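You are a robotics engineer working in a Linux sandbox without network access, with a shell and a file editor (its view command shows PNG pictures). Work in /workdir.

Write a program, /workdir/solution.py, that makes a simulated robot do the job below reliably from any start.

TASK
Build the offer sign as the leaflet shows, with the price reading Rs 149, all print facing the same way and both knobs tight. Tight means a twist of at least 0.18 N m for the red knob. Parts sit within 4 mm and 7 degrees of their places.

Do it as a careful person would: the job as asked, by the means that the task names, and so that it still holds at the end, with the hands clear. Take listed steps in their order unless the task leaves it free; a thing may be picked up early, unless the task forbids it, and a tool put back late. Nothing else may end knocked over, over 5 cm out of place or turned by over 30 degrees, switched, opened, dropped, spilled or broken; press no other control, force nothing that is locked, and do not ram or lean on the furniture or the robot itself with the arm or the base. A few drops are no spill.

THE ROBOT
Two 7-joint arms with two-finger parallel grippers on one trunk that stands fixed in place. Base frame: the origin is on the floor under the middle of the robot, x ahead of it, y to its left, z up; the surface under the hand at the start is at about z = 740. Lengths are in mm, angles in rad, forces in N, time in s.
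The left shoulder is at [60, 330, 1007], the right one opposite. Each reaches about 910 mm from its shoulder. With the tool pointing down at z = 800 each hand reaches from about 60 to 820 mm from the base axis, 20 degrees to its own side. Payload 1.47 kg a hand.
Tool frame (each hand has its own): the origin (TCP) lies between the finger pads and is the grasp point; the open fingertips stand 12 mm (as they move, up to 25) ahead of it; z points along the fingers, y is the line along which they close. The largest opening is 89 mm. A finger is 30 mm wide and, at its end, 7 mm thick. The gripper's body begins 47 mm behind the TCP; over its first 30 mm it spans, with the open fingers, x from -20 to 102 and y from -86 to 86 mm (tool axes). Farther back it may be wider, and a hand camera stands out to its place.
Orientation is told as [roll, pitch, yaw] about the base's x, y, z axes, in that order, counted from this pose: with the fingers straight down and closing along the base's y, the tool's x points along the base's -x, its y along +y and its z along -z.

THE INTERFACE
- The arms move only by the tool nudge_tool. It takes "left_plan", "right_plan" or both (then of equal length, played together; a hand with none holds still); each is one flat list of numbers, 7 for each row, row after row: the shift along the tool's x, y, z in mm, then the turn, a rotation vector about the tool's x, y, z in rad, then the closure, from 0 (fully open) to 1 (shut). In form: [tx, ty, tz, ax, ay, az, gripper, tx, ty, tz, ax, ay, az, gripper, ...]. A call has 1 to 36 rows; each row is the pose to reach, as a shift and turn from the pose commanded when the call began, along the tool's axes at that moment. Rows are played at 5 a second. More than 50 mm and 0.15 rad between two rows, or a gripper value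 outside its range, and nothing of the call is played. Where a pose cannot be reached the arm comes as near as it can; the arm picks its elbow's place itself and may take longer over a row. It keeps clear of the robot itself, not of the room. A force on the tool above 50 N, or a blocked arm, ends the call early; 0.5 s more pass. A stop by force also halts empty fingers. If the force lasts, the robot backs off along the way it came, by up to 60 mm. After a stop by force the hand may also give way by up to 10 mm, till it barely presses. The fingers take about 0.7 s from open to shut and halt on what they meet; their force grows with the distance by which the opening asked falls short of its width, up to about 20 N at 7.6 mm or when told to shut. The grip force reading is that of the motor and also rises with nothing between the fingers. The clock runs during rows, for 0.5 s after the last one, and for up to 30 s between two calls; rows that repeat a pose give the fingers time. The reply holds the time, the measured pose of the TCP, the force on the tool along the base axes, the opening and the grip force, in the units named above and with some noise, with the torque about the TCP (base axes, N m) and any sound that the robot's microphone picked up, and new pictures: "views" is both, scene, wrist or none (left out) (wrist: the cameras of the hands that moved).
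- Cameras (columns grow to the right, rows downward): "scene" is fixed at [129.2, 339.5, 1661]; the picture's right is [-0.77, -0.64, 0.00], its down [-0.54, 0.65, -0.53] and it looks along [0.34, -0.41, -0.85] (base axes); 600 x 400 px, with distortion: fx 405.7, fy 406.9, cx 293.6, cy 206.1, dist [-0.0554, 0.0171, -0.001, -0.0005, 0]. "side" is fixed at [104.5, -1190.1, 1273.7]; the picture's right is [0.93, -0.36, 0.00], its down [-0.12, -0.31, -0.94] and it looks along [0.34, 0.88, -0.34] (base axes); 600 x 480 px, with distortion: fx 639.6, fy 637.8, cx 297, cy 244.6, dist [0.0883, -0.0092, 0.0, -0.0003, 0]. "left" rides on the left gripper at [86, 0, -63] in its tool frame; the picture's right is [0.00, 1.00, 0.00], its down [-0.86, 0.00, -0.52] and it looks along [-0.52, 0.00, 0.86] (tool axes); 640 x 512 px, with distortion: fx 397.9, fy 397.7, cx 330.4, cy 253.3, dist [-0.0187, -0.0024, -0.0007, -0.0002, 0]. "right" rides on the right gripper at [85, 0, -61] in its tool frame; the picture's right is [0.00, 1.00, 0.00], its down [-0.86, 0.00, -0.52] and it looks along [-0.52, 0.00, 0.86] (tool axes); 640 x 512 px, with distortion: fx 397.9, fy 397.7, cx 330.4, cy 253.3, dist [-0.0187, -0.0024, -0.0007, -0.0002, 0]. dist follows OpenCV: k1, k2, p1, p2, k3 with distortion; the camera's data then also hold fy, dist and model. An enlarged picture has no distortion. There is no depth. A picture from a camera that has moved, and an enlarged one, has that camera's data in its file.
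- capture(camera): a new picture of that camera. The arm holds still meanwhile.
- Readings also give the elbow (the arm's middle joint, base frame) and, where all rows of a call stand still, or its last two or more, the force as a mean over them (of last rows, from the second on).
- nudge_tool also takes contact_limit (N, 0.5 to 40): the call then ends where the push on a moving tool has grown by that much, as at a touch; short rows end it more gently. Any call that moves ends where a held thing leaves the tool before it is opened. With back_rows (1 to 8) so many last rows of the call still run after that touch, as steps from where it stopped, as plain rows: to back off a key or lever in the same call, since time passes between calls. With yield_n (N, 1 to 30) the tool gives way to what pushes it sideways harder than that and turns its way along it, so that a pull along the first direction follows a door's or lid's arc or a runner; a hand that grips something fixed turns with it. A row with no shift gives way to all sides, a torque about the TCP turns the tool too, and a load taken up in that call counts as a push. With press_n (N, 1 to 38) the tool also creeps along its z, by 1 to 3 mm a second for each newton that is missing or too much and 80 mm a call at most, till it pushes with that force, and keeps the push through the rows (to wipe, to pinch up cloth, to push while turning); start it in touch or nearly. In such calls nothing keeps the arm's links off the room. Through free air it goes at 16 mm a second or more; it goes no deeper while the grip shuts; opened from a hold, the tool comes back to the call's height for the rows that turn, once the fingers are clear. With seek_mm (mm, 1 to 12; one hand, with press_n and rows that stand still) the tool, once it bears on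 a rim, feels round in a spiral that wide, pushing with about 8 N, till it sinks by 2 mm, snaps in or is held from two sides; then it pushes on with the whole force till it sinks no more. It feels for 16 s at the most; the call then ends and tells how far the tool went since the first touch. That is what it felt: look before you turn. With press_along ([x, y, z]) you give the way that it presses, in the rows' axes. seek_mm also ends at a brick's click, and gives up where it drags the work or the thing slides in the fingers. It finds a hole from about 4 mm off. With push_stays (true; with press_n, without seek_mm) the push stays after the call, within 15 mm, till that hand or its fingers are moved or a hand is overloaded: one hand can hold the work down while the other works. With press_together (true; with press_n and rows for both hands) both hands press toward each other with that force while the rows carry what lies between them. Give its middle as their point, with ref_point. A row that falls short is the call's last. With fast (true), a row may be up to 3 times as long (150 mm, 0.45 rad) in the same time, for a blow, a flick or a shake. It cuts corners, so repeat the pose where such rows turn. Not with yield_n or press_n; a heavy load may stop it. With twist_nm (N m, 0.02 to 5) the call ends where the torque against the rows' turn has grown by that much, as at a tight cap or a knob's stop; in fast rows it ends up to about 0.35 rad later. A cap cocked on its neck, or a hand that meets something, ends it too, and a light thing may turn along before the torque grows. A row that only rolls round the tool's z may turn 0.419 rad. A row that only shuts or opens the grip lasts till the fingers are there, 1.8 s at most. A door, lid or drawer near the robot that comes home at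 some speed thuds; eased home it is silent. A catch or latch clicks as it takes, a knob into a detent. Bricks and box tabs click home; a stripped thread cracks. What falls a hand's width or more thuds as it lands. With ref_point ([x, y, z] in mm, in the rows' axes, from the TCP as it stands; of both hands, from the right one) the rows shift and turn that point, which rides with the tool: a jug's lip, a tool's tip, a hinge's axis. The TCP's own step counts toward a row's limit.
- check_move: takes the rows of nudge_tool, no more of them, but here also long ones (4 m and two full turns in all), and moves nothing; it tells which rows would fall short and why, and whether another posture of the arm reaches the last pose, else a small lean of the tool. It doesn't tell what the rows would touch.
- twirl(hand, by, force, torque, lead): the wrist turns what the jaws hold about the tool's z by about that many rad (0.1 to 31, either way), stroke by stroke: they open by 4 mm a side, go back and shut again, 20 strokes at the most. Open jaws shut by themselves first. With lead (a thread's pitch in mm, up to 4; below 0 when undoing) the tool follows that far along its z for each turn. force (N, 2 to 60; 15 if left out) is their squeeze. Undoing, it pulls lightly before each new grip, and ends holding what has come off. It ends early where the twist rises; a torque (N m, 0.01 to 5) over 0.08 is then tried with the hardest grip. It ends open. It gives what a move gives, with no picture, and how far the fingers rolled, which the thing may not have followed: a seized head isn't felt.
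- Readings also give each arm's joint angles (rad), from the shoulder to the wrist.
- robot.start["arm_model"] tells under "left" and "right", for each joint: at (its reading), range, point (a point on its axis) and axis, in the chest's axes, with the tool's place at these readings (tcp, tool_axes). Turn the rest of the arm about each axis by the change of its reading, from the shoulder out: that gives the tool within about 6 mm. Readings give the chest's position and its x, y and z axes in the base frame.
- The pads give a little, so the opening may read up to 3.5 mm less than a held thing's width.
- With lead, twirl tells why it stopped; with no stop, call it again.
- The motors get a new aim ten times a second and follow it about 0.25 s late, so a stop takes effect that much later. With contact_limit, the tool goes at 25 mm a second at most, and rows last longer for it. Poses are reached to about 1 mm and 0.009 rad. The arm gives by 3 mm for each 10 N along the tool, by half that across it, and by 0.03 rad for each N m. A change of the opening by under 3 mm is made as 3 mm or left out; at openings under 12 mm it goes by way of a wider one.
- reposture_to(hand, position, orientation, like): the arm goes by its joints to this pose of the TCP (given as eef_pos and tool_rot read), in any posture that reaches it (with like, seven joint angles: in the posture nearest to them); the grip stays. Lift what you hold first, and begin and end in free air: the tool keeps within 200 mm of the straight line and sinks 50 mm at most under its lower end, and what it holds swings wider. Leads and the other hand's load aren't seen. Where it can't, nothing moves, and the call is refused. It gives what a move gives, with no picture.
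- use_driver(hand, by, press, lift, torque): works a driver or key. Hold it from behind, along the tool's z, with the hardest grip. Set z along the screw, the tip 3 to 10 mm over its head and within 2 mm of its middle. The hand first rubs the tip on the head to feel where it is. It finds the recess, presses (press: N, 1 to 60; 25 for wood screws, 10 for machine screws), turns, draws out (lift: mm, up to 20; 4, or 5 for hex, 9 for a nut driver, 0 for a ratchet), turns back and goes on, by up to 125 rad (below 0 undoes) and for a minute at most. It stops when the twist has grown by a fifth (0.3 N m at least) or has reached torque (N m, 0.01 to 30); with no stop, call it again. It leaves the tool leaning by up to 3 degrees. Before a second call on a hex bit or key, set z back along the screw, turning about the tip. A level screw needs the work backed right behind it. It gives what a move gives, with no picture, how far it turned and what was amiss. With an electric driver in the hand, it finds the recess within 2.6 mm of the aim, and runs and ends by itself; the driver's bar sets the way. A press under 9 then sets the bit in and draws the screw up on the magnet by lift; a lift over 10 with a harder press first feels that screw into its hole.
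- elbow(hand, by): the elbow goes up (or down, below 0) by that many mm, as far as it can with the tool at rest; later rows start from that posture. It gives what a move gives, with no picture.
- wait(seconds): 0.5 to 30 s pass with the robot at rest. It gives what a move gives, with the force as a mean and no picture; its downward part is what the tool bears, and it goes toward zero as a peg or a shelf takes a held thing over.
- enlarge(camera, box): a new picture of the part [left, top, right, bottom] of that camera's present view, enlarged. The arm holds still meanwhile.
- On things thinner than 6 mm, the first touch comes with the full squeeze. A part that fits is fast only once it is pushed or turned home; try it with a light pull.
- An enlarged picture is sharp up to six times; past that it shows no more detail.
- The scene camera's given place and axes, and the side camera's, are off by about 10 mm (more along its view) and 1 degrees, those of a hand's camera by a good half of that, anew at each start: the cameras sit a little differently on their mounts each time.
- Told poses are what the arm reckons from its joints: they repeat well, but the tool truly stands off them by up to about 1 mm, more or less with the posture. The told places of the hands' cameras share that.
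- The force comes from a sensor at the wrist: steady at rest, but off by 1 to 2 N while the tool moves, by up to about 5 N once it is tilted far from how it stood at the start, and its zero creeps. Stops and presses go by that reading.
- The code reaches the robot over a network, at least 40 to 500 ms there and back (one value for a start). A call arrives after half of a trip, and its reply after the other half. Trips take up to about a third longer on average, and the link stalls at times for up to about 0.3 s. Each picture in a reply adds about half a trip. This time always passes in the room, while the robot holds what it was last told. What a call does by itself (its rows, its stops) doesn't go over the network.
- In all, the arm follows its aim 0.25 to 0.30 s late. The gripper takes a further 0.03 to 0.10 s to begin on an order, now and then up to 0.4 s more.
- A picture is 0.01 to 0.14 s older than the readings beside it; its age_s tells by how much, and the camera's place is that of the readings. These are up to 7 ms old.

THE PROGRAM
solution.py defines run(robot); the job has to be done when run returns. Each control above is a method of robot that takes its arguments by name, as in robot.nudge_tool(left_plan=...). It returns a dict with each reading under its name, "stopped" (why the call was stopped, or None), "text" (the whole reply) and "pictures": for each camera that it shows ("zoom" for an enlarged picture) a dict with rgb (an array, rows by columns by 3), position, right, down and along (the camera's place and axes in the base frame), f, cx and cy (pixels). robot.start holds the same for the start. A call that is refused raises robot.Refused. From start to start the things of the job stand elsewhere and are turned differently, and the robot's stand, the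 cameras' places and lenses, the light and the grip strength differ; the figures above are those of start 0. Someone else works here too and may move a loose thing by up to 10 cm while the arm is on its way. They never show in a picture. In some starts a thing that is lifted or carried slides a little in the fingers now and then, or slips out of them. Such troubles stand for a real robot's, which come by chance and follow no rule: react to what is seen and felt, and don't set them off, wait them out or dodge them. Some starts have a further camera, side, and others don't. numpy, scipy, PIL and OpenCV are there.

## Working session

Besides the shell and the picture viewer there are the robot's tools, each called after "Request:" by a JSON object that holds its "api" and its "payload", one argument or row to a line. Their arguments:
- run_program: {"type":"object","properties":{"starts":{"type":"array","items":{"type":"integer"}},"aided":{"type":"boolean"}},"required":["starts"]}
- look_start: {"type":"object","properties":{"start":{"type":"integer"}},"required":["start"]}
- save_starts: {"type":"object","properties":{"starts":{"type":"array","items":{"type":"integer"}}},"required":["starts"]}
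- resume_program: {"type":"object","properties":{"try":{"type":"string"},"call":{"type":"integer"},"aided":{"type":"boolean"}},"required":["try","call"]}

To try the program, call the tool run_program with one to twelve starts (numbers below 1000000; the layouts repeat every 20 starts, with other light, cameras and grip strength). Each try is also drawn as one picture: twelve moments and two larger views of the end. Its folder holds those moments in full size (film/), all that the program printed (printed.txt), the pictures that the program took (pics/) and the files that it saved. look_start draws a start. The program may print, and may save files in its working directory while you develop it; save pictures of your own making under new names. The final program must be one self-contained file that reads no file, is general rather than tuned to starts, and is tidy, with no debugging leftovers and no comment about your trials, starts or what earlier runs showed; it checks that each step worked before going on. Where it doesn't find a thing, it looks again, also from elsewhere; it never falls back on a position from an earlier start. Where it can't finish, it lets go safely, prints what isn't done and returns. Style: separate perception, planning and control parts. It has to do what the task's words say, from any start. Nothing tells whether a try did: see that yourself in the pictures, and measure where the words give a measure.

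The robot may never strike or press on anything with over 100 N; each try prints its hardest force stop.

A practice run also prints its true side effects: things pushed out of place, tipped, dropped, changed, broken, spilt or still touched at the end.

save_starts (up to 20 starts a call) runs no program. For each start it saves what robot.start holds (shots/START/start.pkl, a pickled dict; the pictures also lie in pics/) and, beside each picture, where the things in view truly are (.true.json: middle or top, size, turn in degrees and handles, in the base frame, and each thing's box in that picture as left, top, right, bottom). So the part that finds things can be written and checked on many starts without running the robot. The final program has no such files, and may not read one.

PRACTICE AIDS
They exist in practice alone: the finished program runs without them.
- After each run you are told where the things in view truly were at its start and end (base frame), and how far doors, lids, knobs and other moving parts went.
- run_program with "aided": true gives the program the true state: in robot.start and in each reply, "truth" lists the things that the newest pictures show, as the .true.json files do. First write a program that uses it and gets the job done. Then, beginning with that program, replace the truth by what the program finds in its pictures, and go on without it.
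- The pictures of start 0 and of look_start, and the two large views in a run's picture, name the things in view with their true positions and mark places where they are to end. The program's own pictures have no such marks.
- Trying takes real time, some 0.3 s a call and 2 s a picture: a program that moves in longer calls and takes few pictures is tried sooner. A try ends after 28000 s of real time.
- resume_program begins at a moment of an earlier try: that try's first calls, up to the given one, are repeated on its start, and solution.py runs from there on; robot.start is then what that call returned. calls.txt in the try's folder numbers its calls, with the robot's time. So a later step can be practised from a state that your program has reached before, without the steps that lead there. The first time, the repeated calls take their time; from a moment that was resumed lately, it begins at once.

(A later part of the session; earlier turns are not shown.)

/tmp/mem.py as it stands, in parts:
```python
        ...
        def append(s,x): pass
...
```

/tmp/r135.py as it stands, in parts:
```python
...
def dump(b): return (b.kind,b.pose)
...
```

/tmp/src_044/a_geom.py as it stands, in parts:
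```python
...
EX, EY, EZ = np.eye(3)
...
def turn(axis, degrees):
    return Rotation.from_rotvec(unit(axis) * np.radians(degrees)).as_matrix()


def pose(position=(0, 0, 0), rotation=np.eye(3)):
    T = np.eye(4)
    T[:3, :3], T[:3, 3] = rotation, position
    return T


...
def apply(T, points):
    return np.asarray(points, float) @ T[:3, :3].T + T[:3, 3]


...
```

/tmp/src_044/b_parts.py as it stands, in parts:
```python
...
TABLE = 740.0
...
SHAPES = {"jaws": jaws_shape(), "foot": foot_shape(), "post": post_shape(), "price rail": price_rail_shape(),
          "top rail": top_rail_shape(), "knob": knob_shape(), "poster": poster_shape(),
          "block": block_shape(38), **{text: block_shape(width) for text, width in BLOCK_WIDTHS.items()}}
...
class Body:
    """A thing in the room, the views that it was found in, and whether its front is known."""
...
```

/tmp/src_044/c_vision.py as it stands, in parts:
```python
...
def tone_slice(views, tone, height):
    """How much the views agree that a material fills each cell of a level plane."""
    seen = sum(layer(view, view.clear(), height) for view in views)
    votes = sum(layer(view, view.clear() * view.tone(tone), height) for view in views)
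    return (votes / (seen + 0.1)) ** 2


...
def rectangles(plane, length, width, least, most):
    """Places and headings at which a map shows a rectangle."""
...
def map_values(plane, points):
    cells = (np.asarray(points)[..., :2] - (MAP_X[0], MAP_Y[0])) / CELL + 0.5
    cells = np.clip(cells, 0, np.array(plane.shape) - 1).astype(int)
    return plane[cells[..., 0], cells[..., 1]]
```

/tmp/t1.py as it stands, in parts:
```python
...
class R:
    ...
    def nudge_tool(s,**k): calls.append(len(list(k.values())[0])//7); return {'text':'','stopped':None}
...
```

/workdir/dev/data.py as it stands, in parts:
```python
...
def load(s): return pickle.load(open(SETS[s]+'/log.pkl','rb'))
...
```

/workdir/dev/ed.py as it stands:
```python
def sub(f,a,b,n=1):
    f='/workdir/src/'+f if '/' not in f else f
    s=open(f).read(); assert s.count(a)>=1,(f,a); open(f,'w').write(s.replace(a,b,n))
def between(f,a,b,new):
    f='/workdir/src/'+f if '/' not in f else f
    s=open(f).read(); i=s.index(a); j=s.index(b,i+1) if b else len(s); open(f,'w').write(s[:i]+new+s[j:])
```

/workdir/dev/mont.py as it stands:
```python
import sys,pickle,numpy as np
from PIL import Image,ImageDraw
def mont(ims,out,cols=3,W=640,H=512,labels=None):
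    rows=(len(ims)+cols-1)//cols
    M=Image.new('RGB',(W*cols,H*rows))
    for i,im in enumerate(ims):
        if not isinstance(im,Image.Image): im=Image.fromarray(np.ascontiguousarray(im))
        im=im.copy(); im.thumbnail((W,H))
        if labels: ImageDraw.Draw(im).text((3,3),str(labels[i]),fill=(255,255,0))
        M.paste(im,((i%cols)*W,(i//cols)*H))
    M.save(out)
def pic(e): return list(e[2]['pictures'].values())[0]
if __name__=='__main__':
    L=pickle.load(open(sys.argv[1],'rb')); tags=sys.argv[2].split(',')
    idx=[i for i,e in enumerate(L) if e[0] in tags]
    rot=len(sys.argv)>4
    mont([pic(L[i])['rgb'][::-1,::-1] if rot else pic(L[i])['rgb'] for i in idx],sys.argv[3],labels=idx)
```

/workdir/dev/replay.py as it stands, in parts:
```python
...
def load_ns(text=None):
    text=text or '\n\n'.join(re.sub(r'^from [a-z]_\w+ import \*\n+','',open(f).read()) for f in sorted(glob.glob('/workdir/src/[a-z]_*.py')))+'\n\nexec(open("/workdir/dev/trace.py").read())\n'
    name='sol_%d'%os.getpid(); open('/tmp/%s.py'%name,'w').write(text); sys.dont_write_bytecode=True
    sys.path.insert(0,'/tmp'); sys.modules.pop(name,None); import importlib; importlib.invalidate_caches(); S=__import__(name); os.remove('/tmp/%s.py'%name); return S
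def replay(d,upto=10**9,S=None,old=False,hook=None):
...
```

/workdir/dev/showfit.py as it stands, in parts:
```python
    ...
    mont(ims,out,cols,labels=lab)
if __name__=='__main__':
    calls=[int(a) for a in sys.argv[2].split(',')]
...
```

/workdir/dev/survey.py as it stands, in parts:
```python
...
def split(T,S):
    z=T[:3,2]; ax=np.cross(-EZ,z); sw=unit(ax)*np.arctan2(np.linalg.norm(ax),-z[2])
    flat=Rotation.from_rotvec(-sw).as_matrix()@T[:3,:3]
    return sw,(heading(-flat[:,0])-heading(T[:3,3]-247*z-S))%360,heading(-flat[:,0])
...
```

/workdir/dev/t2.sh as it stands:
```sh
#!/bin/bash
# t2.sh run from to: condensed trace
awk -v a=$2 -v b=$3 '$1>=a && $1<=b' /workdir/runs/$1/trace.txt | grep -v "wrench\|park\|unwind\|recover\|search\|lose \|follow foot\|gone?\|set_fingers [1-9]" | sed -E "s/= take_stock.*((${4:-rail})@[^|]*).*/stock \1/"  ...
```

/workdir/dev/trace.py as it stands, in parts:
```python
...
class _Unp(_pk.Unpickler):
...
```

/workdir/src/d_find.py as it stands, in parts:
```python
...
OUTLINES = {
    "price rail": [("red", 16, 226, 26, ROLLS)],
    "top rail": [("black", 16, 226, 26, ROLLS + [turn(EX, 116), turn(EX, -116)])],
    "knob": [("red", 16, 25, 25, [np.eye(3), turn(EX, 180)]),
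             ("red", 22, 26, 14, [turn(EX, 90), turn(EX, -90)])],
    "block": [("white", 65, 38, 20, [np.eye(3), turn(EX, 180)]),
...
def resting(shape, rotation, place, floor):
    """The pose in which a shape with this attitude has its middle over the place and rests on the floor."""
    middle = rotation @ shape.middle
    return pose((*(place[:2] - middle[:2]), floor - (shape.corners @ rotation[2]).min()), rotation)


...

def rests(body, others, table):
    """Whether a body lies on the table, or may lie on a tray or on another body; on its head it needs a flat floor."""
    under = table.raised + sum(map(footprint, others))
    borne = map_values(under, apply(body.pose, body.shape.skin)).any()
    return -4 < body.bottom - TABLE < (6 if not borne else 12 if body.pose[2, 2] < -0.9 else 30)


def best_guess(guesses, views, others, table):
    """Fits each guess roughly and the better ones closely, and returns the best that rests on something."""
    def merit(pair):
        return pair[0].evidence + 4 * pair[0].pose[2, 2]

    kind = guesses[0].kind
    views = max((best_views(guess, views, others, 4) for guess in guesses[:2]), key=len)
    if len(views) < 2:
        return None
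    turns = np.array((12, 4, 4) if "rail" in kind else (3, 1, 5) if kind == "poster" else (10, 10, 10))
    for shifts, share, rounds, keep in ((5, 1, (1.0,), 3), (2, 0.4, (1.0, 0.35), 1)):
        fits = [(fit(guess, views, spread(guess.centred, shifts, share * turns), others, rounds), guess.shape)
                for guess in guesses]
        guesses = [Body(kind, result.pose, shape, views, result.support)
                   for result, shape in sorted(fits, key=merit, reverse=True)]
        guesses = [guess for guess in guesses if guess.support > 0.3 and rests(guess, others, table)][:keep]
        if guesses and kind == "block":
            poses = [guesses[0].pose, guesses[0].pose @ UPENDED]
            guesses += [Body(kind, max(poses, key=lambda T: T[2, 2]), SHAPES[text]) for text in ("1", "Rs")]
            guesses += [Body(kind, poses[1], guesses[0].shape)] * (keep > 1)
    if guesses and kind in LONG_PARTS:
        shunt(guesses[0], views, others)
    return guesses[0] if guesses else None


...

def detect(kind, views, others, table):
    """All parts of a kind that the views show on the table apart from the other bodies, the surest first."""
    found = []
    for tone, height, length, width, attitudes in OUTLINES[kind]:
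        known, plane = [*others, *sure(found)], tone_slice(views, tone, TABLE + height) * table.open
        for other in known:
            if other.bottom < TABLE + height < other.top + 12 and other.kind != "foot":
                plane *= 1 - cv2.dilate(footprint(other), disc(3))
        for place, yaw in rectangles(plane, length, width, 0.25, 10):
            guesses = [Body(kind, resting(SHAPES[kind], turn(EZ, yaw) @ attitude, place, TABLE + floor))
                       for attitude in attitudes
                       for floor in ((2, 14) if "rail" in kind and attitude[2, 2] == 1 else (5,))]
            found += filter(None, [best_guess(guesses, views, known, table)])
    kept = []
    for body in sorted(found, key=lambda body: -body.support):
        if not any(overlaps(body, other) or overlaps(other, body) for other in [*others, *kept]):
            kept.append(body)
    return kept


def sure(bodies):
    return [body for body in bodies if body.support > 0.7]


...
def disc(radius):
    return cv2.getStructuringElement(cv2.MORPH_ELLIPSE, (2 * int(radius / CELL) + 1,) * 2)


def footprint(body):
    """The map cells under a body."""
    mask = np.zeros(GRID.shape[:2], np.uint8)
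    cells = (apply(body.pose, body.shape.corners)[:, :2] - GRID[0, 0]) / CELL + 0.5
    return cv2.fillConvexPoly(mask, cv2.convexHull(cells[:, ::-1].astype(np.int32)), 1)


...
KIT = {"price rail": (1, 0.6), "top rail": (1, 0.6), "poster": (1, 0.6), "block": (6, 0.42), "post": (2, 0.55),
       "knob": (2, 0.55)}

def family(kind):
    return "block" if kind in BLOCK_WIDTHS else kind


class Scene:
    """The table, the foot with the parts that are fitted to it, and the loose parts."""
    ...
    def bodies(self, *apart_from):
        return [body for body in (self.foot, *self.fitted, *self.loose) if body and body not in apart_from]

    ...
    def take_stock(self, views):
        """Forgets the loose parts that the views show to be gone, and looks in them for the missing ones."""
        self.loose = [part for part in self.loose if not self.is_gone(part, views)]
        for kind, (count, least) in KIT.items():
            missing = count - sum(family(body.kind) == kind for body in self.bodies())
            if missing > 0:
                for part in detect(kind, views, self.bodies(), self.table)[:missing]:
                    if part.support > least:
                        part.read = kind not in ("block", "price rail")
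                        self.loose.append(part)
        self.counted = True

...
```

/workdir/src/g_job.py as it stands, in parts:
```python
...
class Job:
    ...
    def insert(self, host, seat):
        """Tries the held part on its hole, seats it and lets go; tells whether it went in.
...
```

View /workdir/runs/051_start240/film.png

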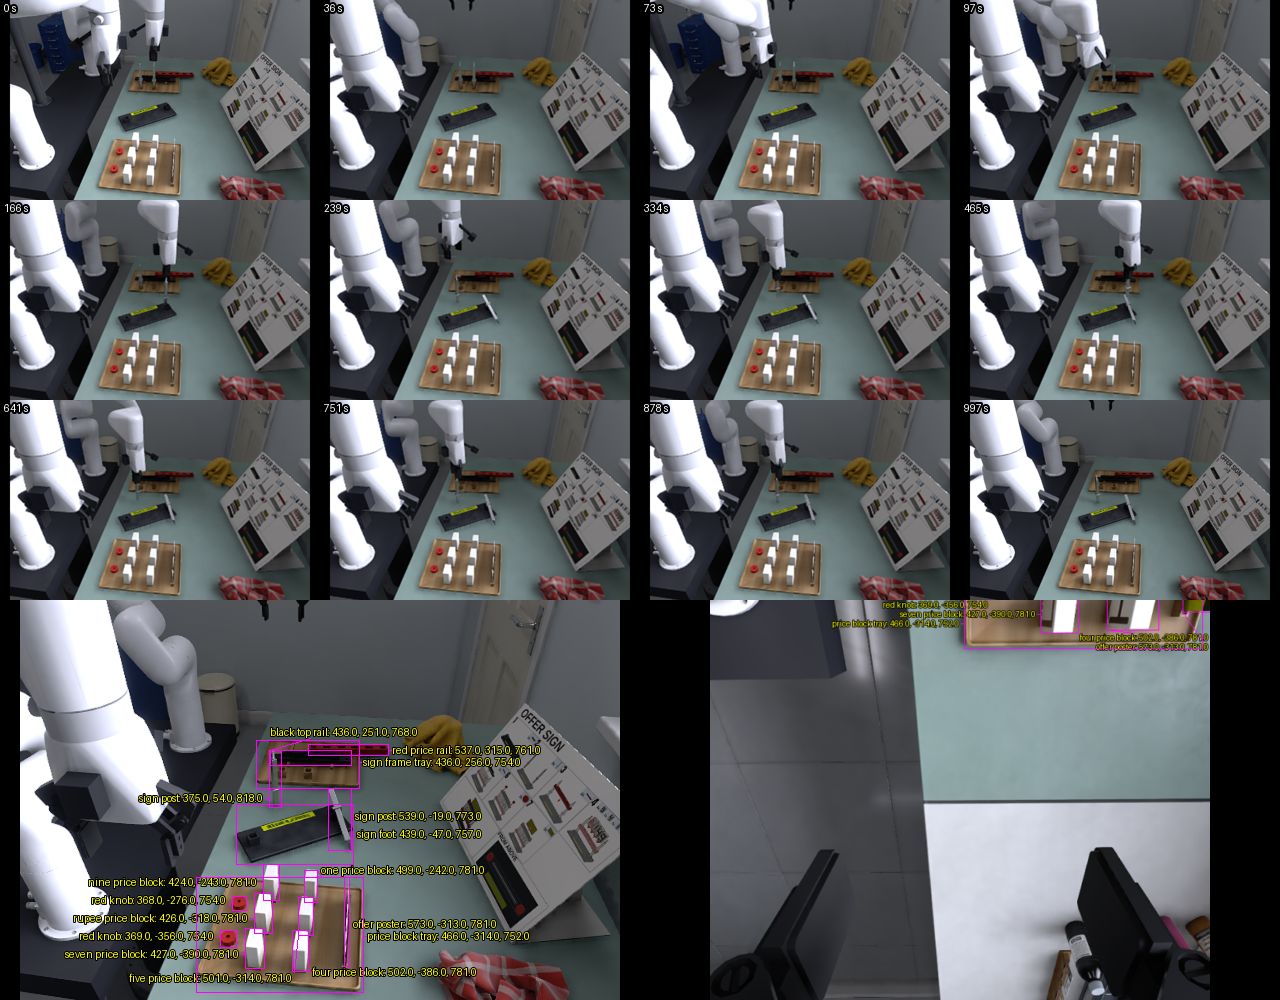

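```bash
cd /workdir && cat > /tmp/rp.py <<'E'
import pickle,numpy as np,glob
for d in sorted(glob.glob('runs/049*')+glob.glob('runs/051*')):
    s,log=pickle.load(open(d+'/rec.pkl','rb')); prev=None; out=[]; n=0
    for i,(m,k,q) in enumerate(log):
        if m=='reposture_to':
            h=k['hand']; n+=1; a=np.array(prev[h+'_joint angles']); b=np.array(q[h+'_joint angles'])
            if a[5]<0 or abs(a-b).max()>2.2: out.append('  %d %s %s -> %s %.0fs'%(i,h,a.round(1).tolist(),b.round(1).tolist(),q['clock']-prev['clock']))
        if 'left_joint angles' in q: prev=q
    low=[min(q[h+'_joint angles'][5] for _,_,q in log if 'left_joint angles' in q) for h in ('left','right')]
    print(d[-12:],'repostures',n,'min j6',np.round(low,1)); print('\n'.join(out[:2])) if out else 0
E
python /tmp/rp.py; python - <<'E'
import pickle,numpy as np
s,log=pickle.load(open('/workdir/runs/051_start232/rec.pkl','rb'))
for j in range(333,353):
    q=log[j][2]
    if log[j][0]=='nudge_tool': print(j,np.round(q['right_eef_pos']).tolist(),np.round(q['right_tool_rot'],1).tolist(),np.round(q['right_joint angles'],1).tolist())
E
```

```text
049_start200 repostures 6 min j6 [-0.3  1. ]
  50 left [-2.3, 1.1, 2.4, 2.2, -0.7, 1.8, -1.3] -> [-0.2, -0.6, -0.2, 2.2, -0.1, 1.5, -2.0] 4s
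049_start201 repostures 6 min j6 [0.2 1.3]
  38 right [-2.2, 1.1, 2.4, 2.2, -0.7, 1.8, -1.3] -> [0.1, -0.7, -0.4, 2.2, -0.3, 1.5, -1.8] 4s
049_start202 repostures 5 min j6 [0.2 0.2]
  38 right [-2.1, 1.2, 2.4, 2.2, -0.8, 2.0, -1.2] -> [0.1, -0.7, -0.4, 2.2, -0.3, 1.5, -1.8] 4s
  163 left [-2.2, 1.1, 2.4, 2.2, -0.7, 1.8, -1.3] -> [0.1, -0.7, -0.4, 2.2, -0.3, 1.5, -1.8] 5s
049_start203 repostures 8 min j6 [ 0.1 -0.3]
  38 right [-2.3, 1.0, 2.4, 2.2, -0.6, 1.8, -1.3] -> [-0.2, -0.6, -0.2, 2.2, -0.1, 1.5, -1.9] 4s
  51 left [-2.5, 0.9, 2.4, 2.2, -0.5, 1.7, -1.5] -> [-0.4, -0.6, -0.1, 2.2, -0.0, 1.5, -2.0] 4s
049_start204 repostures 16 min j6 [0.4 1.1]
  38 right [-2.1, 1.2, 2.4, 2.2, -0.7, 1.9, -1.2] -> [0.1, -0.7, -0.4, 2.2, -0.3, 1.5, -1.8] 4s
  67 left [-1.9, 1.3, 2.4, 2.1, -0.8, 2.1, -1.1] -> [0.2, -0.7, -0.5, 2.2, -0.3, 1.5, -1.8] 4s
049_start205 repostures 4 min j6 [-0.7  1. ]
  129 left [-2.0, 1.3, 2.4, 2.1, -0.8, 2.0, -1.1] -> [0.2, -0.7, -0.5, 2.2, -0.3, 1.5, -1.8] 5s
049_start206 repostures 4 min j6 [-0.6  0.6]
  38 right [-2.2, 1.1, 2.4, 2.2, -0.7, 1.9, -1.3] -> [0.1, -0.7, -0.4, 2.2, -0.3, 1.5, -1.8] 4s
049_start207 repostures 7 min j6 [-0.2  1. ]
  39 right [-2.3, 1.0, 2.4, 2.2, -0.6, 1.8, -1.3] -> [-0.2, -0.6, -0.2, 2.2, -0.1, 1.5, -1.9] 4s
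  52 left [-1.9, 1.3, 2.4, 2.1, -0.8, 2.1, -1.1] -> [0.2, -0.7, -0.5, 2.2, -0.3, 1.5, -1.8] 5s
049_start208 repostures 8 min j6 [0.1 0.7]
  38 right [-2.0, 1.2, 2.4, 2.1, -0.8, 2.0, -1.1] -> [0.1, -0.7, -0.4, 2.2, -0.3, 1.5, -1.8] 4s
  51 left [-1.9, 1.4, 2.4, 2.1, -0.9, 2.1, -1.0] -> [0.2, -0.7, -0.5, 2.2, -0.3, 1.5, -1.8] 4s
049_start209 repostures 5 min j6 [0.6 0.7]
  50 left [-2.3, 1.0, 2.4, 2.2, -0.7, 1.8, -1.3] -> [-0.2, -0.6, -0.2, 2.2, -0.1, 1.5, -1.9] 4s
  156 left [-2.1, 1.2, 2.4, 2.2, -0.8, 1.9, -1.2] -> [0.1, -0.7, -0.4, 2.2, -0.3, 1.5, -1.8] 4s
049_start210 repostures 4 min j6 [0.5 0.9]
  50 left [-2.4, 1.0, 2.4, 2.2, -0.6, 1.8, -1.4] -> [-0.2, -0.6, -0.2, 2.2, -0.1, 1.5, -2.0] 4s
  90 left [-2.4, 1.0, 2.4, 2.2, -0.6, 1.8, -1.4] -> [-0.2, -0.6, -0.2, 2.2, -0.1, 1.5, -2.0] 4s
049_start212 repostures 4 min j6 [-0.   0.9]
  50 left [-2.5, 0.9, 2.4, 2.2, -0.5, 1.7, -1.5] -> [-0.4, -0.6, -0.1, 2.2, -0.0, 1.5, -2.0] 4s
  103 left [-2.5, 0.9, 2.4, 2.2, -0.5, 1.7, -1.5] -> [-0.4, -0.6, -0.1, 2.2, -0.0, 1.5, -2.0] 4s
051_start232 repostures 4 min j6 [ 0.6 -1.7]
  50 left [-2.5, 0.9, 2.4, 2.2, -0.6, 1.7, -1.4] -> [-0.4, -0.6, -0.1, 2.2, -0.0, 1.5, -2.0] 4s
  249 right [-2.1, 1.2, 2.4, 2.2, -0.8, 2.0, -1.2] -> [0.1, -0.7, -0.4, 2.2, -0.3, 1.5, -1.8] 4s
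051_start233 repostures 6 min j6 [0.5 0.5]
  49 left [-2.0, 1.3, 2.4, 2.1, -0.8, 2.1, -1.1] -> [0.2, -0.7, -0.5, 2.2, -0.3, 1.5, -1.8] 4s
  303 left [-1.9, 1.3, 2.4, 2.1, -0.8, 2.1, -1.1] -> [0.2, -0.7, -0.5, 2.2, -0.3, 1.5, -1.8] 4s
051_start234 repostures 8 min j6 [0.8 0.7]
  38 right [-2.2, 1.1, 2.4, 2.2, -0.7, 1.9, -1.3] -> [0.1, -0.6, -0.4, 2.2, -0.3, 1.5, -1.8] 5s
  85 left [-2.0, 1.3, 2.4, 2.1, -0.8, 2.0, -1.1] -> [0.2, -0.7, -0.5, 2.2, -0.3, 1.5, -1.8] 4s
051_start235 repostures 6 min j6 [0.8 0.6]
  38 right [-2.1, 1.2, 2.4, 2.1, -0.8, 2.0, -1.2] -> [0.1, -0.7, -0.4, 2.2, -0.3, 1.5, -1.8] 4s
  51 left [-2.0, 1.3, 2.4, 2.1, -0.8, 2.0, -1.1] -> [0.2, -0.7, -0.5, 2.2, -0.3, 1.5, -1.8] 5s
051_start236 repostures 8 min j6 [0.2 0.6]
  40 right [-2.1, 1.1, 2.4, 2.2, -0.7, 1.9, -1.2] -> [0.1, -0.6, -0.4, 2.2, -0.3, 1.5, -1.8] 4s
  53 left [-2.0, 1.3, 2.4, 2.1, -0.8, 2.0, -1.1] -> [0.2, -0.7, -0.5, 2.2, -0.3, 1.5, -1.8] 4s
051_start237 repostures 7 min j6 [0.7 0.3]
  38 right [-2.0, 1.3, 2.4, 2.1, -0.8, 2.0, -1.1] -> [0.1, -0.7, -0.4, 2.2, -0.3, 1.5, -1.8] 4s
  51 left [-1.9, 1.3, 2.4, 2.1, -0.8, 2.1, -1.1] -> [0.2, -0.7, -0.5, 2.2, -0.3, 1.5, -1.8] 4s
051_start238 repostures 9 min j6 [0.6 0.7]
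  38 right [-2.2, 1.1, 2.4, 2.2, -0.7, 1.9, -1.2] -> [0.1, -0.7, -0.4, 2.2, -0.3, 1.5, -1.8] 5s
  51 left [-2.0, 1.3, 2.4, 2.1, -0.8, 2.0, -1.1] -> [0.2, -0.7, -0.5, 2.2, -0.3, 1.5, -1.8] 5s
051_start239 repostures 10 min j6 [0.2 0.5]
  38 right [-2.1, 1.2, 2.4, 2.2, -0.7, 1.9, -1.2] -> [0.1, -0.7, -0.4, 2.2, -0.3, 1.5, -1.8] 5s
  272 left [-2.0, 1.3, 2.4, 2.1, -0.8, 2.0, -1.1] -> [0.2, -0.7, -0.5, 2.2, -0.3, 1.5, -1.8] 5s
051_start240 repostures 4 min j6 [0.8 1. ]
  50 left [-2.2, 1.1, 2.4, 2.2, -0.7, 1.9, -1.3] -> [0.1, -0.7, -0.4, 2.2, -0.3, 1.5, -1.8] 4s
051_start241 repostures 7 min j6 [-0.4  0.1]
  40 right [-2.2, 1.1, 2.4, 2.2, -0.7, 1.8, -1.3] -> [0.1, -0.7, -0.4, 2.2, -0.3, 1.5, -1.8] 4s
  284 left [-2.0, 1.2, 2.4, 2.1, -0.8, 2.0, -1.2] -> [0.1, -0.7, -0.4, 2.2, -0.3, 1.5, -1.8] 5s
051_start242 repostures 15 min j6 [0.5 0.7]
  38 right [-2.1, 1.2, 2.4, 2.1, -0.8, 2.0, -1.2] -> [0.1, -0.7, -0.4, 2.2, -0.3, 1.5, -1.8] 4s
  68 left [-1.9, 1.3, 2.4, 2.1, -0.8, 2.1, -1.1] -> [0.2, -0.7, -0.5, 2.2, -0.3, 1.5, -1.8] 4s
051_start243 repostures 5 min j6 [0.6 0.6]
  49 left [-1.9, 1.4, 2.4, 2.1, -0.9, 2.1, -1.0] -> [0.2, -0.7, -0.5, 2.2, -0.3, 1.5, -1.8] 4s
  283 right [-1.9, 1.4, 2.4, 2.1, -0.9, 2.1, -1.0] -> [0.2, -0.7, -0.5, 2.2, -0.3, 1.5, -1.8] 5s
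333 [529.0, -196.0, 772.0] [-0.0, 0.8, -2.8] [2.5, -0.8, -2.2, 2.6, 0.4, -0.9, -0.9]
334 [530.0, -197.0, 790.0] [-0.0, 0.8, -2.8] [2.5, -0.8, -2.1, 2.6, 0.5, -0.8, -0.9]
336 [529.0, -196.0, 806.0] [-0.0, 0.8, -2.8] [2.4, -0.7, -2.1, 2.6, 0.5, -0.8, -0.9]
339 [531.0, -203.0, 841.0] [-0.6, -0.5, 1.6] [2.1, -1.2, -1.6, 2.5, 1.1, -0.8, 0.4]
340 [532.0, -205.0, 842.0] [-0.0, -0.8, 0.7] [2.0, -1.4, -1.5, 2.5, 1.2, -0.9, 0.9]
343 [530.0, -206.0, 808.0] [-0.0, -0.8, 0.7] [2.0, -1.5, -1.6, 2.5, 1.0, -0.9, 0.9]
344 [531.0, -206.0, 796.0] [-0.0, -0.8, 0.7] [2.0, -1.5, -1.6, 2.5, 1.0, -0.9, 0.9]
345 [531.0, -206.0, 796.0] [-0.0, -0.8, 0.7] [2.0, -1.5, -1.6, 2.5, 1.0, -0.9, 0.9]
346 [531.0, -205.0, 815.0] [-0.0, -0.8, 0.7] [2.0, -1.5, -1.5, 2.5, 1.1, -0.9, 0.9]
347 [531.0, -205.0, 856.0] [-0.0, -0.8, 0.7] [2.0, -1.4, -1.4, 2.4, 1.2, -0.9, 0.9]
348 [538.0, -238.0, 955.0] [-0.0, 0.1, 1.3] [2.7, -1.0, -1.7, 1.3, 2.1, -1.6, -0.5]
351 [525.0, -190.0, 954.0] [-0.0, -0.0, -2.4] [2.8, -1.1, -1.6, 1.3, 2.1, -1.7, -2.9]
352 [521.0, -185.0, 953.0] [-0.0, -0.0, -2.2] [2.8, -1.1, -1.6, 1.3, 2.1, -1.7, -3.0]
```

```bash
cd /workdir && cat > solution.py <<'E'
import numpy as np
def run(robot):
    r=robot.start; print(r['right_eef_pos'],r['right_tool_rot'],r['right_joint angles'])
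    def show(r): print(round(r['clock']),r['right_eef_pos'],r['right_tool_rot'],np.round(r['right_joint angles'],1).tolist(),r['stopped'],[l for l in r['text'].split('\n') if not l.startswith(('left_','right_','chest','clock'))])
    r=robot.nudge_tool(right_plan=[0,0,-45,0,0,0,0, 0,0,-90,0,0,0,0, 0,0,-135,0,0,0,0]); show(r)
    like=[0.3,0,0,2,0,1.4,0]
    for p,o in ((r['right_eef_pos'],r['right_tool_rot']),(r['right_eef_pos'],[0,0,-1.57]),([330,-480,1080],[0,0,-1.57])):
        try:
            r=robot.reposture_to(hand='right',position=list(map(float,p)),orientation=list(map(float,o)),like=like); show(r); break
        except robot.Refused as e: print('refused',e)
E
sed -n 352,356p runs/051_start232/calls.txt | cut -c1-120
```

```text
352 702.3 s nudge_tool
353 703.5 s nudge_tool
354 705.2 s wait
355 706.2 s nudge_tool
356 707.2 s nudge_tool
```

Request:
{"api": "resume_program", "payload": {
  "try": "runs/051_start232",
  "call": 353
}}

```text
start 232: the program ran to its end; ended at 710 s after 2 calls; force stops 0; side effects: none; picture: runs/052_start232/film.png
truly, at the start (base frame, mm): sign foot middle [576.0, -115.0, 757.0], turned 166.0 degrees; sign post middle [504.0, 113.0, 824.0], turned -89.0 degrees; sign post middle [574.0, 114.0, 824.0], turned -89.0 degrees; red price rail middle [513.0, 283.0, 762.0], turned -14.0 degrees; rupee price block middle [546.0, -389.0, 781.0], turned -103.0 degrees; one price block middle [636.0, -333.0, 781.0], turned -103.0 degrees; four price block middle [604.0, -473.0, 781.0], turned -103.0 degrees; nine price block middle [563.0, -316.0, 781.0], turned -103.0 degrees; black top rail middle [654.0, 100.0, 764.0], turned -98.0 degrees; offer poster middle [690.0, -419.0, 781.0], turned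 -103.0 degrees; red knob middle [501.0, -335.0, 754.0], turned 77.0 degrees; red knob middle [483.0, -412.0, 754.0], turned 77.0 degrees; seven price block middle [530.0, -459.0, 781.0], turned -103.0 degrees; five price block middle [620.0, -403.0, 781.0], turned -103.0 degrees; price block tray middle [586.0, -395.0, 752.0], turned -103.0 degrees; sign frame tray middle [572.0, 189.0, 754.0], turned -89.0 degrees
truly, at the end (base frame, mm): sign foot middle [515.0, -71.0, 757.0], turned -150.0 degrees; sign post middle [602.0, -21.0, 830.0], turned -150.0 degrees; sign post middle [429.0, -121.0, 830.0], turned -150.0 degrees; red price rail middle [516.0, -71.0, 815.0], turned -150.0 degrees; rupee price block middle [567.0, -41.0, 846.0], turned -147.0 degrees; one price block middle [550.0, -191.0, 773.0], turned -51.0 degrees; four price block middle [604.0, -473.0, 781.0], turned -103.0 degrees; nine price block middle [563.0, -316.0, 781.0], turned -103.0 degrees; black top rail middle [654.0, 100.0, 764.0], turned -98.0 degrees; offer poster middle [690.0, -419.0, 781.0], turned -103.0 degrees; red knob middle [501.0, -335.0, 754.0], turned 77.0 degrees; red knob middle [483.0, -412.0, 754.0], turned 77.0 degrees; five price block middle [620.0, -403.0, 781.0], turned -103.0 degrees; price block tray middle [586.0, -395.0, 752.0], turned -103.0 degrees; seven price block middle [530.0, -459.0, 781.0], turned -103.0 degrees; sign leaflet middle [905.0, -99.0, 873.0], turned -103.0 degrees
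[521.3, -184.6, 953.2] [-0.021, -0.007, -2.237] [2.801, -1.107, -1.602, 1.323, 2.053, -1.66, -3.049]
704 [521.2, -184.8, 958.2] [-0.023, -0.009, -2.239] [2.8, -1.1, -1.6, 1.3, 2.1, -1.7, -3.1] None ['right hand out of reach, approached as far as the arm can: row 1 (row 1: joint 6, 7 at its end (1 is at the shoulder); short by 40.0 mm and 0.0 rad)', "right joints allow a turn about the tool's z of: [6.283, 0.0]"]
710 [521.5, -185.4, 958.2] [-0.026, -0.007, -2.237] [-0.1, 0.1, 0.4, 2.0, -0.0, 1.1, -0.6] None []
```

```bash
cd /workdir && dev/t2.sh 051_start237 850 1400 "knob" 125 | grep -v "follow .* s0.[7-9].* c\|follow .* s1\|tighten\|set_fingers\|twist_nm" | head -36; echo; dev/t2.sh 051_start236 834 900 "knob" 125 | head; cat dev/pics.py
```

```text
 850 #464 p87 DROP knob@[501.7, -159.5, 964.4] y45 l0
 852 #465 p87 >> nudge_tool {} heard: thud
 853 #466 p87 !! Setback the right arm stopped: the held thing left the tool
 856 #468 p87 install knob top rail [-100.0,0,16.2]
 856 #468 p87 trace_slip [617.91, 19.67, 903.2]
 872 #476 p89 stock knob@[545.8, -177.0, 748.7] y3 l0 s0.80
 880 #478 p89 pick knob@[454.6, -156.3, 754.5] y-1 l0 G([0, 0, 32] a[0.0, 0.0, -1.0] w26)
 898 #490 p91 follow knob s0.92 held n109 d [0.1 0. 0. ] [-0.1 0.1 -0. ]
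 898 #490 p91 insert top rail@[527.0, 61.2, 900.0] y155 l0 [-100.0, 0.0, 16.2]
 908 #494 p92 follow knob s0.89 held n110 d [ 0.1 0. -0.1] [-0.1 -0.1 0.1]
 915 #499 p92 confirm knob@[616.5, 20.9, 911.3] y155 l0
 1220 #638 p94 install knob top rail [100.0,0,16.2]
 1220 #638 p94 pick knob@[545.8, -177.0, 748.7] y3 l0 G([0, 0, 32] a[0.0, 0.0, -1.0] w26)
 1231 #643 p95 >> nudge_tool {'contact_limit': 6} stopped in row 3 (right hand): the force on the tool changed by as much as 
 1231 #643 p95 !! Setback the fingers met something at the knob
 1235 #646 p95 install knob top rail [100.0,0,16.2]
 1235 #646 p95 pick knob@[545.9, -177.2, 748.5] y3 l0 G([0, 0, 32] a[0.0, 0.0, -1.0] w26)
 1248 #652 p96 >> nudge_tool {'contact_limit': 6} stopped in row 2 (right hand): the force on the tool changed by as much as 
 1248 #652 p96 !! Setback the fingers met something at the knob
 1252 #655 p96 install knob top rail [100.0,0,16.2]
 1252 #655 p96 pick knob@[545.9, -177.3, 748.5] y4 l0 G([0, 0, 32] a[0.0, 0.0, -1.0] w26)
 1274 #668 p98 follow knob s0.78 held n89 d [ 0. 0. -0.1] [ 0.1 -0.1 -0.1]
 1274 #668 p98 insert top rail@[525.3, 62.7, 900.1] y155 l0 [100.0, 0.0, 16.2]
 1282 #672 p99 follow knob s0.56 held n106 d [ 0.8 0.2 -1.5] [ 0. -2.7 -0. ]
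 1290 #677 p99 confirm knob@[436.2, 104.8, 911.4] y155 l0
 1297 #683 p101 !! Setback the knob isn't seated
 1302 #686 p101 install knob top rail [100.0,0,16.2]
 1306 #687 p101 pick knob@[436.4, 105.0, 900.2] y160 l0 G([0, 0, 32] a[0.0, 0.0, -1.0] w26)
 1330 #703 p104 follow knob s0.67 held n106 d [ 0.2 0.1 -0.7] [ 0.1 -0.2 -0.1]
 1330 #703 p104 insert top rail@[526.4, 62.6, 900.2] y155 l0 [100.0, 0.0, 16.2]
 1333 #706 p105 follow knob s0.69 held n106 d [ 0. 0. -0.] [ 0. -0. -0.1]
 1341 #711 p105 confirm knob@[437.5, 103.7, 911.5] y154 l0
 1348 #717 p107 !! Setback the knob isn't seated
 1353 #720 p107 install knob top rail [100.0,0,16.2]
 1359 #722 p107 pick knob@[437.3, 104.0, 899.9] y158 l0 G([0, 0, 32] a[0.0, 0.0, -1.0] w26)
 1379 #737 p110 follow knob s0.82 held n126 d [ 0. 0. -0.2] [0. 0. 0.]

 834 #503 p93 DROP knob@[501.9, -105.7, 965.0] y-33 l0
 836 #504 p93 >> nudge_tool {} heard: thud
 837 #505 p93 !! Setback the right arm stopped: the held thing left the tool
 840 #507 p93 install knob top rail [-100.0,0,16.2]
 840 #507 p93 trace_slip [488.11, 84.25, 903.2]
 854 #515 p95 stock knob@[518.4, -215.4, 754.5] y-2 l0 s0.83
 854 #515 p95 pick knob@[518.4, -215.4, 754.5] y-2 l0 G([0, 0, 32] a[0.0, 0.0, -1.0] w26)
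 861 #519 p96 follow knob s0.87 c1.00 [0.8 0.97 0.94 0.95] [49 40 40 75] d [ 0.4 0. -0.2] [-0.1 0.5 0.1]
 868 #523 p96 = set_fingers 0 -> 28.2 28.4N
 873 #528 p97 follow knob s0.94 held n126 d [0.2 0.2 0.1] [-0.1 -0.1 0.1]
"""pics.py run call,call,... [cols] [W]: montage of the recorded pictures taken at these call numbers (1-based as in the trace)"""
import sys,pickle,cv2; sys.path.insert(0,'/workdir/dev')
from mont import mont
start,log=pickle.load(open('/workdir/runs/%s/rec.pkl'%sys.argv[1],'rb'))
calls=[int(a) for a in sys.argv[2].split(',')]; ims=[]
for c in calls:
    while not log[c-1][2]['pictures']: c-=1
    ims.append(cv2.imdecode(list(log[c-1][2]['pictures'].values())[0]['rgb'],1))
W=int(sys.argv[4]) if len(sys.argv)>4 else 640
mont(ims,'/tmp/m.png',int(sys.argv[3]) if len(sys.argv)>3 else 2,W,W*4//5,labels=calls)
```

```bash
cd /workdir && python dev/pics.py 051_start237 476,668,672,683 2 480 && cp /tmp/m.png /tmp/m1.png; python dev/pics.py 051_start236 511,515 2 480; python - <<'E'
import cv2,numpy as np
a=cv2.imread('/tmp/m1.png'); b=cv2.imread('/tmp/m.png'); cv2.imwrite('/tmp/m.png',np.vstack([a,b]))
E
```

```text
(no output)
```

View /tmp/m.png

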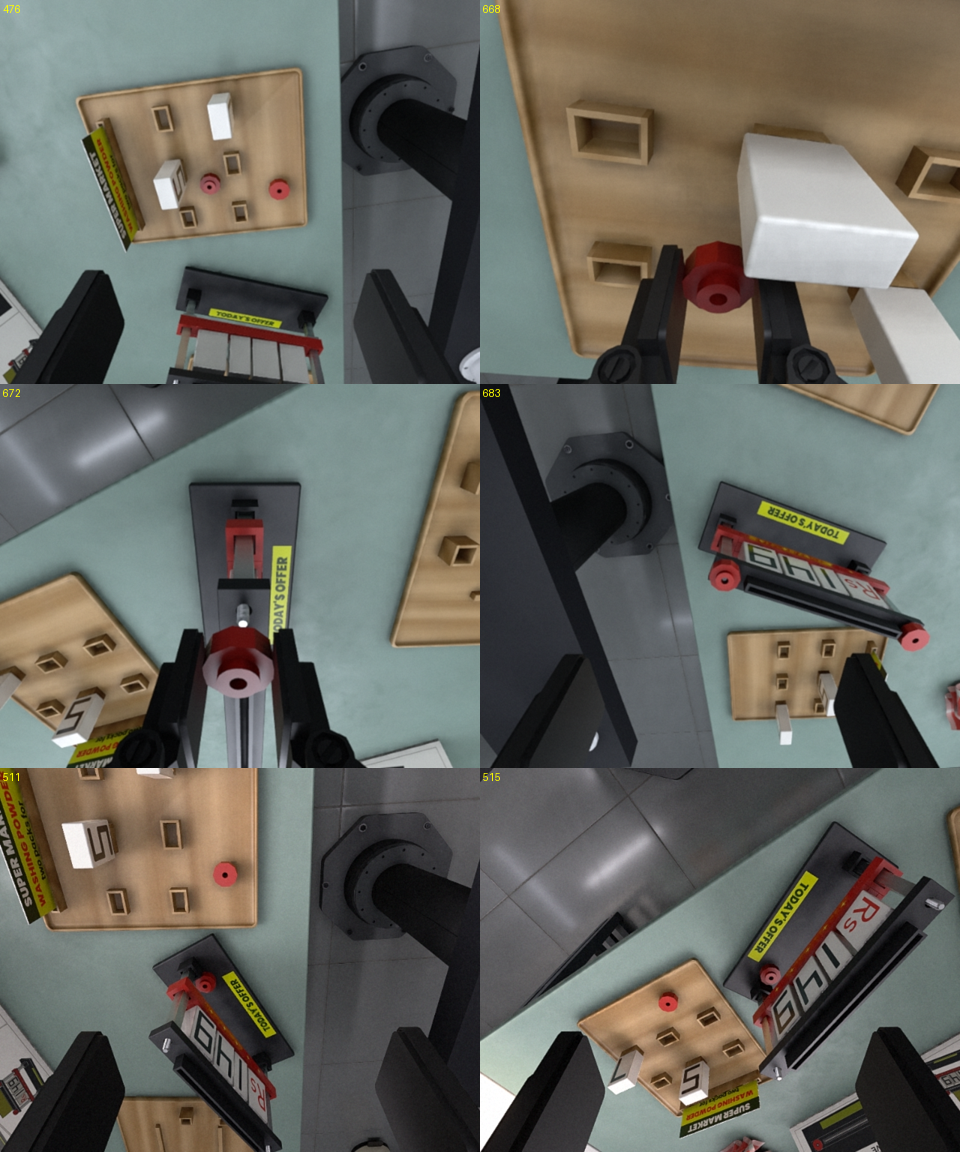

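```bash
cd /workdir && cat dev/snap.py; grep -n "take_anyhow\|search\|take_stock" runs/051_start242/trace.txt | sed -n 1,12p | cut -c1-100; grep -n "search\|take_stock\|DROP\|trace_slip" runs/051_start233/trace.txt | cut -c1-60 | sed -n 1,14p; sed -n '/^def tone_slice/,/^def /p;/^def rectangles/,/^def /p;/^def layer/,/^def /p;/^def map_values/,/^def /p' src/c_vision.py
```

```text
"""snap.py run call[,call..]: saves the job's state at the top-level action that begins after that many calls"""
import sys; sys.path.insert(0,'/workdir/dev')
from replay import *
calls=[int(a) for a in sys.argv[2].split(',')]; os.makedirs('/workdir/dev/snaps',exist_ok=True); done=set()
def hook(S):
    keys={id(v):k for k,v in S.SHAPES.items()}
    class P(pickle.Pickler):
        def persistent_id(s,o):
            if isinstance(o,S.View): o.tones={}
            return 'robot' if isinstance(o,S._Rec) else keys.get(id(o))
    for name in ('install','tighten_last','draw_foot_near'):
        def w(self,*a,fn=getattr(S.Job,name),name=name):
            n=len(S._LOG)
            if n in calls and n not in done:
                done.add(n); self.arm.readings['pictures']={}; f='/workdir/dev/snaps/%.1f.pkl'%S._ST['clock']
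                P(open(f,'wb')).dump((name,{k:v for k,v in self.__dict__.items() if not callable(v)})); print(sys.argv[1],n,name,f)
            return fn(self,*a)
        setattr(S.Job,name,w)
replay(sys.argv[1],max(calls),old=True,hook=hook)
12:  102 #50 p12  = take_stock price rail@[461.9, 290.3, 760.3] y85 l2 s0.86 | top rail@[689.2, 245.
64:  250 #128 p25    search [576.37, 46.96, 935.05]
65:  262 #135 p27     = take_stock price rail@[461.9, 290.3, 760.3] y85 l2 s0.86 | top rail@[689.2, 
66:  262 #135 p27  take_anyhow post@[638.8, 54.8, 754.3] y69 l83
231:  624 #368 p70    search [543.81, 48.19, 900.0]
232:  638 #375 p72     = take_stock poster@[649.0, -216.5, 779.0] y-93 l4 s0.90 | 7@[497.0, -284.1, 
237:  643 #378 p72  search [543.81, -231.81, 757.0]
240:  662 #387 p74   = take_stock poster@[649.0, -216.5, 779.0] y-93 l4 s0.90 | 7@[497.0, -284.1, 78
241:  662 #387 p74  take_anyhow top rail@[514.8, 15.5, 765.5] y124 l114
243:  662 #387 p74    search [514.83, 15.47, 765.47]
245:  686 #396 p76     = take_stock poster@[649.0, -216.5, 779.0] y-93 l4 s0.90 | 7@[497.0, -284.1, 
250:  690 #399 p76  search [543.81, -231.81, 757.0]
10:   91 #48 p12  = take_stock price rail@[566.8, 304.2, 762
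22:  138 #63 p14   DROP post@[529.2, 71.4, 892.3] y-144 l0
26:  143 #67 p14  trace_slip [544.46, 51.37, 752.0]
29:  145 #68 p14    search [529.06, 71.57, 927.43]
30:  157 #75 p16     = take_stock price rail@[566.8, 304.2, 
141:  408 #235 p46   DROP 1@[504.2, -18.2, 865.6] y-119 l0
147:  438 #253 p49    search [410.1, 54.88, 773.54]
149:  455 #261 p51     = take_stock top rail@[614.9, 224.2, 
227:  649 #383 p72   DROP top rail@[517.0, 14.3, 969.7] y-97
231:  655 #387 p72  trace_slip [494.13, -34.94, 887.0]
234:  656 #388 p72    search [516.84, 14.34, 1004.45]
235:  668 #395 p74     = take_stock poster@[635.7, -302.6, 7
def layer(view, image, height):
    """A picture drawn onto a level plane."""
    corner = np.array([[0, CELL, MAP_X[0]], [CELL, 0, MAP_Y[0]], [0, 0, height], [0, 0, 1]])
    lens = np.array([[view.focal, 0, view.centre[0]], [0, view.focal, view.centre[1]], [0, 0, 1]])
    mapping = lens @ inverse(view.pose)[:3] @ corner
    drawn = cv2.warpPerspective(image, mapping, GRID.shape[1::-1], flags=cv2.INTER_LINEAR | cv2.WARP_INVERSE_MAP)
    ahead = (GRID - view.pose[:2, 3]) @ view.pose[:2, 2] + (height - view.pose[2, 3]) * view.pose[2, 2] > 0
    return drawn * (ahead if drawn.ndim == 2 else ahead[..., None])


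def tone_slice(views, tone, height):
def tone_slice(views, tone, height):
    """How much the views agree that a material fills each cell of a level plane."""
    seen = sum(layer(view, view.clear(), height) for view in views)
    votes = sum(layer(view, view.clear() * view.tone(tone), height) for view in views)
    return (votes / (seen + 0.1)) ** 2


def rectangle_kernel(length, width, yaw, border):
def rectangles(plane, length, width, least, most):
    """Places and headings at which a map shows a rectangle."""
    rows, columns = np.nonzero(plane > least)
    if not len(rows):
        return []
    crop = np.s_[max(rows.min() - 8, 0):rows.max() + 9, max(columns.min() - 8, 0):columns.max() + 9]
    yaws = np.arange(0, 180, 5 if length > 100 else 15 if length > width else 180)
    scores = np.array([cv2.filter2D(plane[crop], -1, rectangle_kernel(length, width, yaw, 10),
                                    borderType=cv2.BORDER_CONSTANT) for yaw in yaws])
    cells = peaks(scores.max(axis=0), least, 0.45 * length + 6, most)
    return [(GRID[crop][cell], yaws[scores[:, cell[0], cell[1]].argmax()]) for cell in cells]


def map_values(plane, points):
def map_values(plane, points):
    cells = (np.asarray(points)[..., :2] - (MAP_X[0], MAP_Y[0])) / CELL + 0.5
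    cells = np.clip(cells, 0, np.array(plane.shape) - 1).astype(int)
    return plane[cells[..., 0], cells[..., 1]]
```

```bash
cd /workdir && mkdir -p dev/stocks && cat > dev/stock.py <<'E'
"""stock.py run upto [most]: saves the scene and views at each take_stock after the survey; load(name) gives them back"""
import sys; sys.path.insert(0,'/workdir/dev')
from replay import *
def load(name,S):
    u=S._Unp(open('/workdir/dev/stocks/%s.pkl'%name,'rb')); u.robot=None; return u.load()
if __name__=='__main__':
    def hook(S):
        keys={id(v):k for k,v in S.SHAPES.items()}
        class P(pickle.Pickler):
            def persistent_id(s,o):
                if isinstance(o,S.View): o.tones={}
                return 'robot' if isinstance(o,S._Rec) else keys.get(id(o))
        fn=S.Scene.take_stock
        def w(self,views,*a):
            if self.counted:
                import copy; sc=copy.copy(self); sc.loose=[S.Body(p.kind,p.pose,p.shape,[],p.support,p.read) for p in self.loose]; sc.fitted=[S.Body(p.kind,p.pose,p.shape) for p in self.fitted]
                f='%s_%d'%(sys.argv[1][-3:],len(S._LOG)); P(open('/workdir/dev/stocks/%s.pkl'%f,'wb')).dump((sc,views,{h:a.reach for h,a in S.job.arms.items()})); print(f,end=' ',flush=True)
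            return fn(self,views,*a)
        S.Scene.take_stock=w
    replay(sys.argv[1],int(sys.argv[2]),old=True,hook=hook)
E
export OMP_NUM_THREADS=1; (for x in "051_start240 80" "051_start236 520" "051_start242 400" "051_start233 400"; do python dev/stock.py $x | grep -o "[0-9]\{3\}_[0-9]*" | tr '\n' ' '; done) & (for x in "051_start232 295" "051_start237 480" "051_start241 700" "051_start239 500"; do python dev/stock.py $x | grep -o "[0-9]\{3\}_[0-9]*" | tr '\n' ' '; done); wait; du -sh dev/stocks
```

```text
240_76 232_260 232_282 232_292 236_98 236_167 236_461 236_515 237_110 237_151 237_161 237_476 242_135 242_375 242_387 242_396 241_244 241_346 241_427 241_503 241_556 241_649 241_672 233_75 233_261 233_395 239_108 239_232 239_280 239_324 239_489 258M	dev/stocks
```

```bash
cd /workdir && python - <<'E'
import sys; sys.path.insert(0,'dev')
from ed import *
f='src/d_find.py'
between(f,'def rests(','def best_guess','''def rests(body, others, table):
    """Whether a body is neither sunk into what is under it nor afloat over that; on its head it needs a flat floor."""
    spots = apply(body.pose, body.shape.skin)
    on_tray = map_values(table.raised, spots) > 0
    tops = [other.top - TABLE for other in others if map_values(footprint(other), spots).any()]
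    highest = min(max([24 * on_tray.any(), *tops]), 9 if body.pose[2, 2] < -0.9 else np.inf)
    return 6 * on_tray.all() - 4 < body.bottom - TABLE < highest + 6


''')
between(f,'def detect(','    kept = []','''def detect(kind, views, others, table, floor):
    """All parts of a kind that the views show on a floor apart from the other bodies, the surest first."""
    found = []
    for tone, height, length, width, attitudes in OUTLINES[kind]:
        known, plane = [*others, *sure(found)], tone_slice(views, tone, floor + height) * table.open
        for other in known:
            if other.bottom < floor + height < other.top + 12 and other.kind != "foot":
                plane *= 1 - cv2.dilate(footprint(other), disc(3))
        for place, yaw in rectangles(plane, length, width, 0.25, 10):
            guesses = [Body(kind, resting(SHAPES[kind], turn(EZ, yaw) @ attitude, place, floor + lift))
                       for attitude in attitudes
                       for lift in ((2, 14) if "rail" in kind and attitude[2, 2] == 1 else (5,))]
            found += filter(None, [best_guess(guesses, views, known, table)])
''')
between(f,'        for kind, (count, least) in KIT.items():','        self.counted = True','''        for floor, (kind, (count, least)) in itertools.product(FLOORS if self.counted else [TABLE], KIT.items()):
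            missing = count - sum(family(body.kind) == kind for body in self.bodies())
            if missing > 0:
                for part in detect(kind, views, self.bodies(), self.table, floor)[:missing]:
                    if part.support > (least if floor == TABLE else 0.6):
                        part.read = kind not in ("block", "price rail")
                        self.loose.append(part)
''')
sub(f,'''

def family(kind):''','''# A part that has fallen may also lie on the foot, across other parts, or on top of the sign.
FLOORS = TABLE + np.array([0, 12, 26, 138, 164])


def family(kind):''')
E
cat > dev/t_stock.py <<'E'
import sys,time; sys.path.insert(0,'/workdir/dev')
from stock import *
S=load_ns(); det=S.detect
def detect(kind,views,others,table,floor):
    r=det(kind,views,others,table,floor)
    if r: print('     floor',floor-740,' | '.join(S._f(b)+' s%.2f'%b.support for b in r[:2]))
    return r
S.detect=detect
for n in sys.argv[1:] or sorted(f[:-4] for f in os.listdir('/workdir/dev/stocks')):
    sc,views,reach=load(n,S); t=time.process_time(); before=list(sc.loose); print(n); sc.take_stock(views)
    print('   %.1fs missing'%(time.process_time()-t),[k for k,(c,_) in S.KIT.items() if c>sum(S.family(b.kind)==k for b in sc.bodies())],'gone',[b.kind for b in before if b not in sc.loose])
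E
OMP_NUM_THREADS=1 python dev/t_stock.py 240_76 236_515 237_476 242_375 242_387 242_396 232_260 232_282 232_292 233_395
```

```text
240_76
     floor 0.0 post@[369.0, 179.0, 822.6] y0 l0 s0.74
   4.3s missing ['post'] gone []
236_515
   2.0s missing ['knob'] gone []
237_476
     floor 0.0 knob@[545.8, -177.0, 753.7] y3 l179 s0.82
   0.5s missing [] gone []
242_375
   1.3s missing ['top rail'] gone []
242_387
     floor 0.0 top rail@[514.8, 15.5, 765.5] y124 l114 s0.71
   1.9s missing [] gone []
242_396
   1.2s missing ['top rail'] gone []
232_260
     floor 0.0 top rail@[654.5, 100.0, 766.4] y81 l2 s0.85
     floor 0.0 block@[464.3, 42.7, 760.5] y34 l89 s0.67
   6.1s missing [] gone []
232_282
   8.0s missing ['block'] gone []
232_292
     floor 0.0 block@[464.8, 42.4, 750.7] y29 l89 s0.71
   2.0s missing [] gone []
233_395
     floor 0.0 top rail@[399.6, 69.0, 752.4] y21 l0 s0.87
   4.8s missing [] gone []
```

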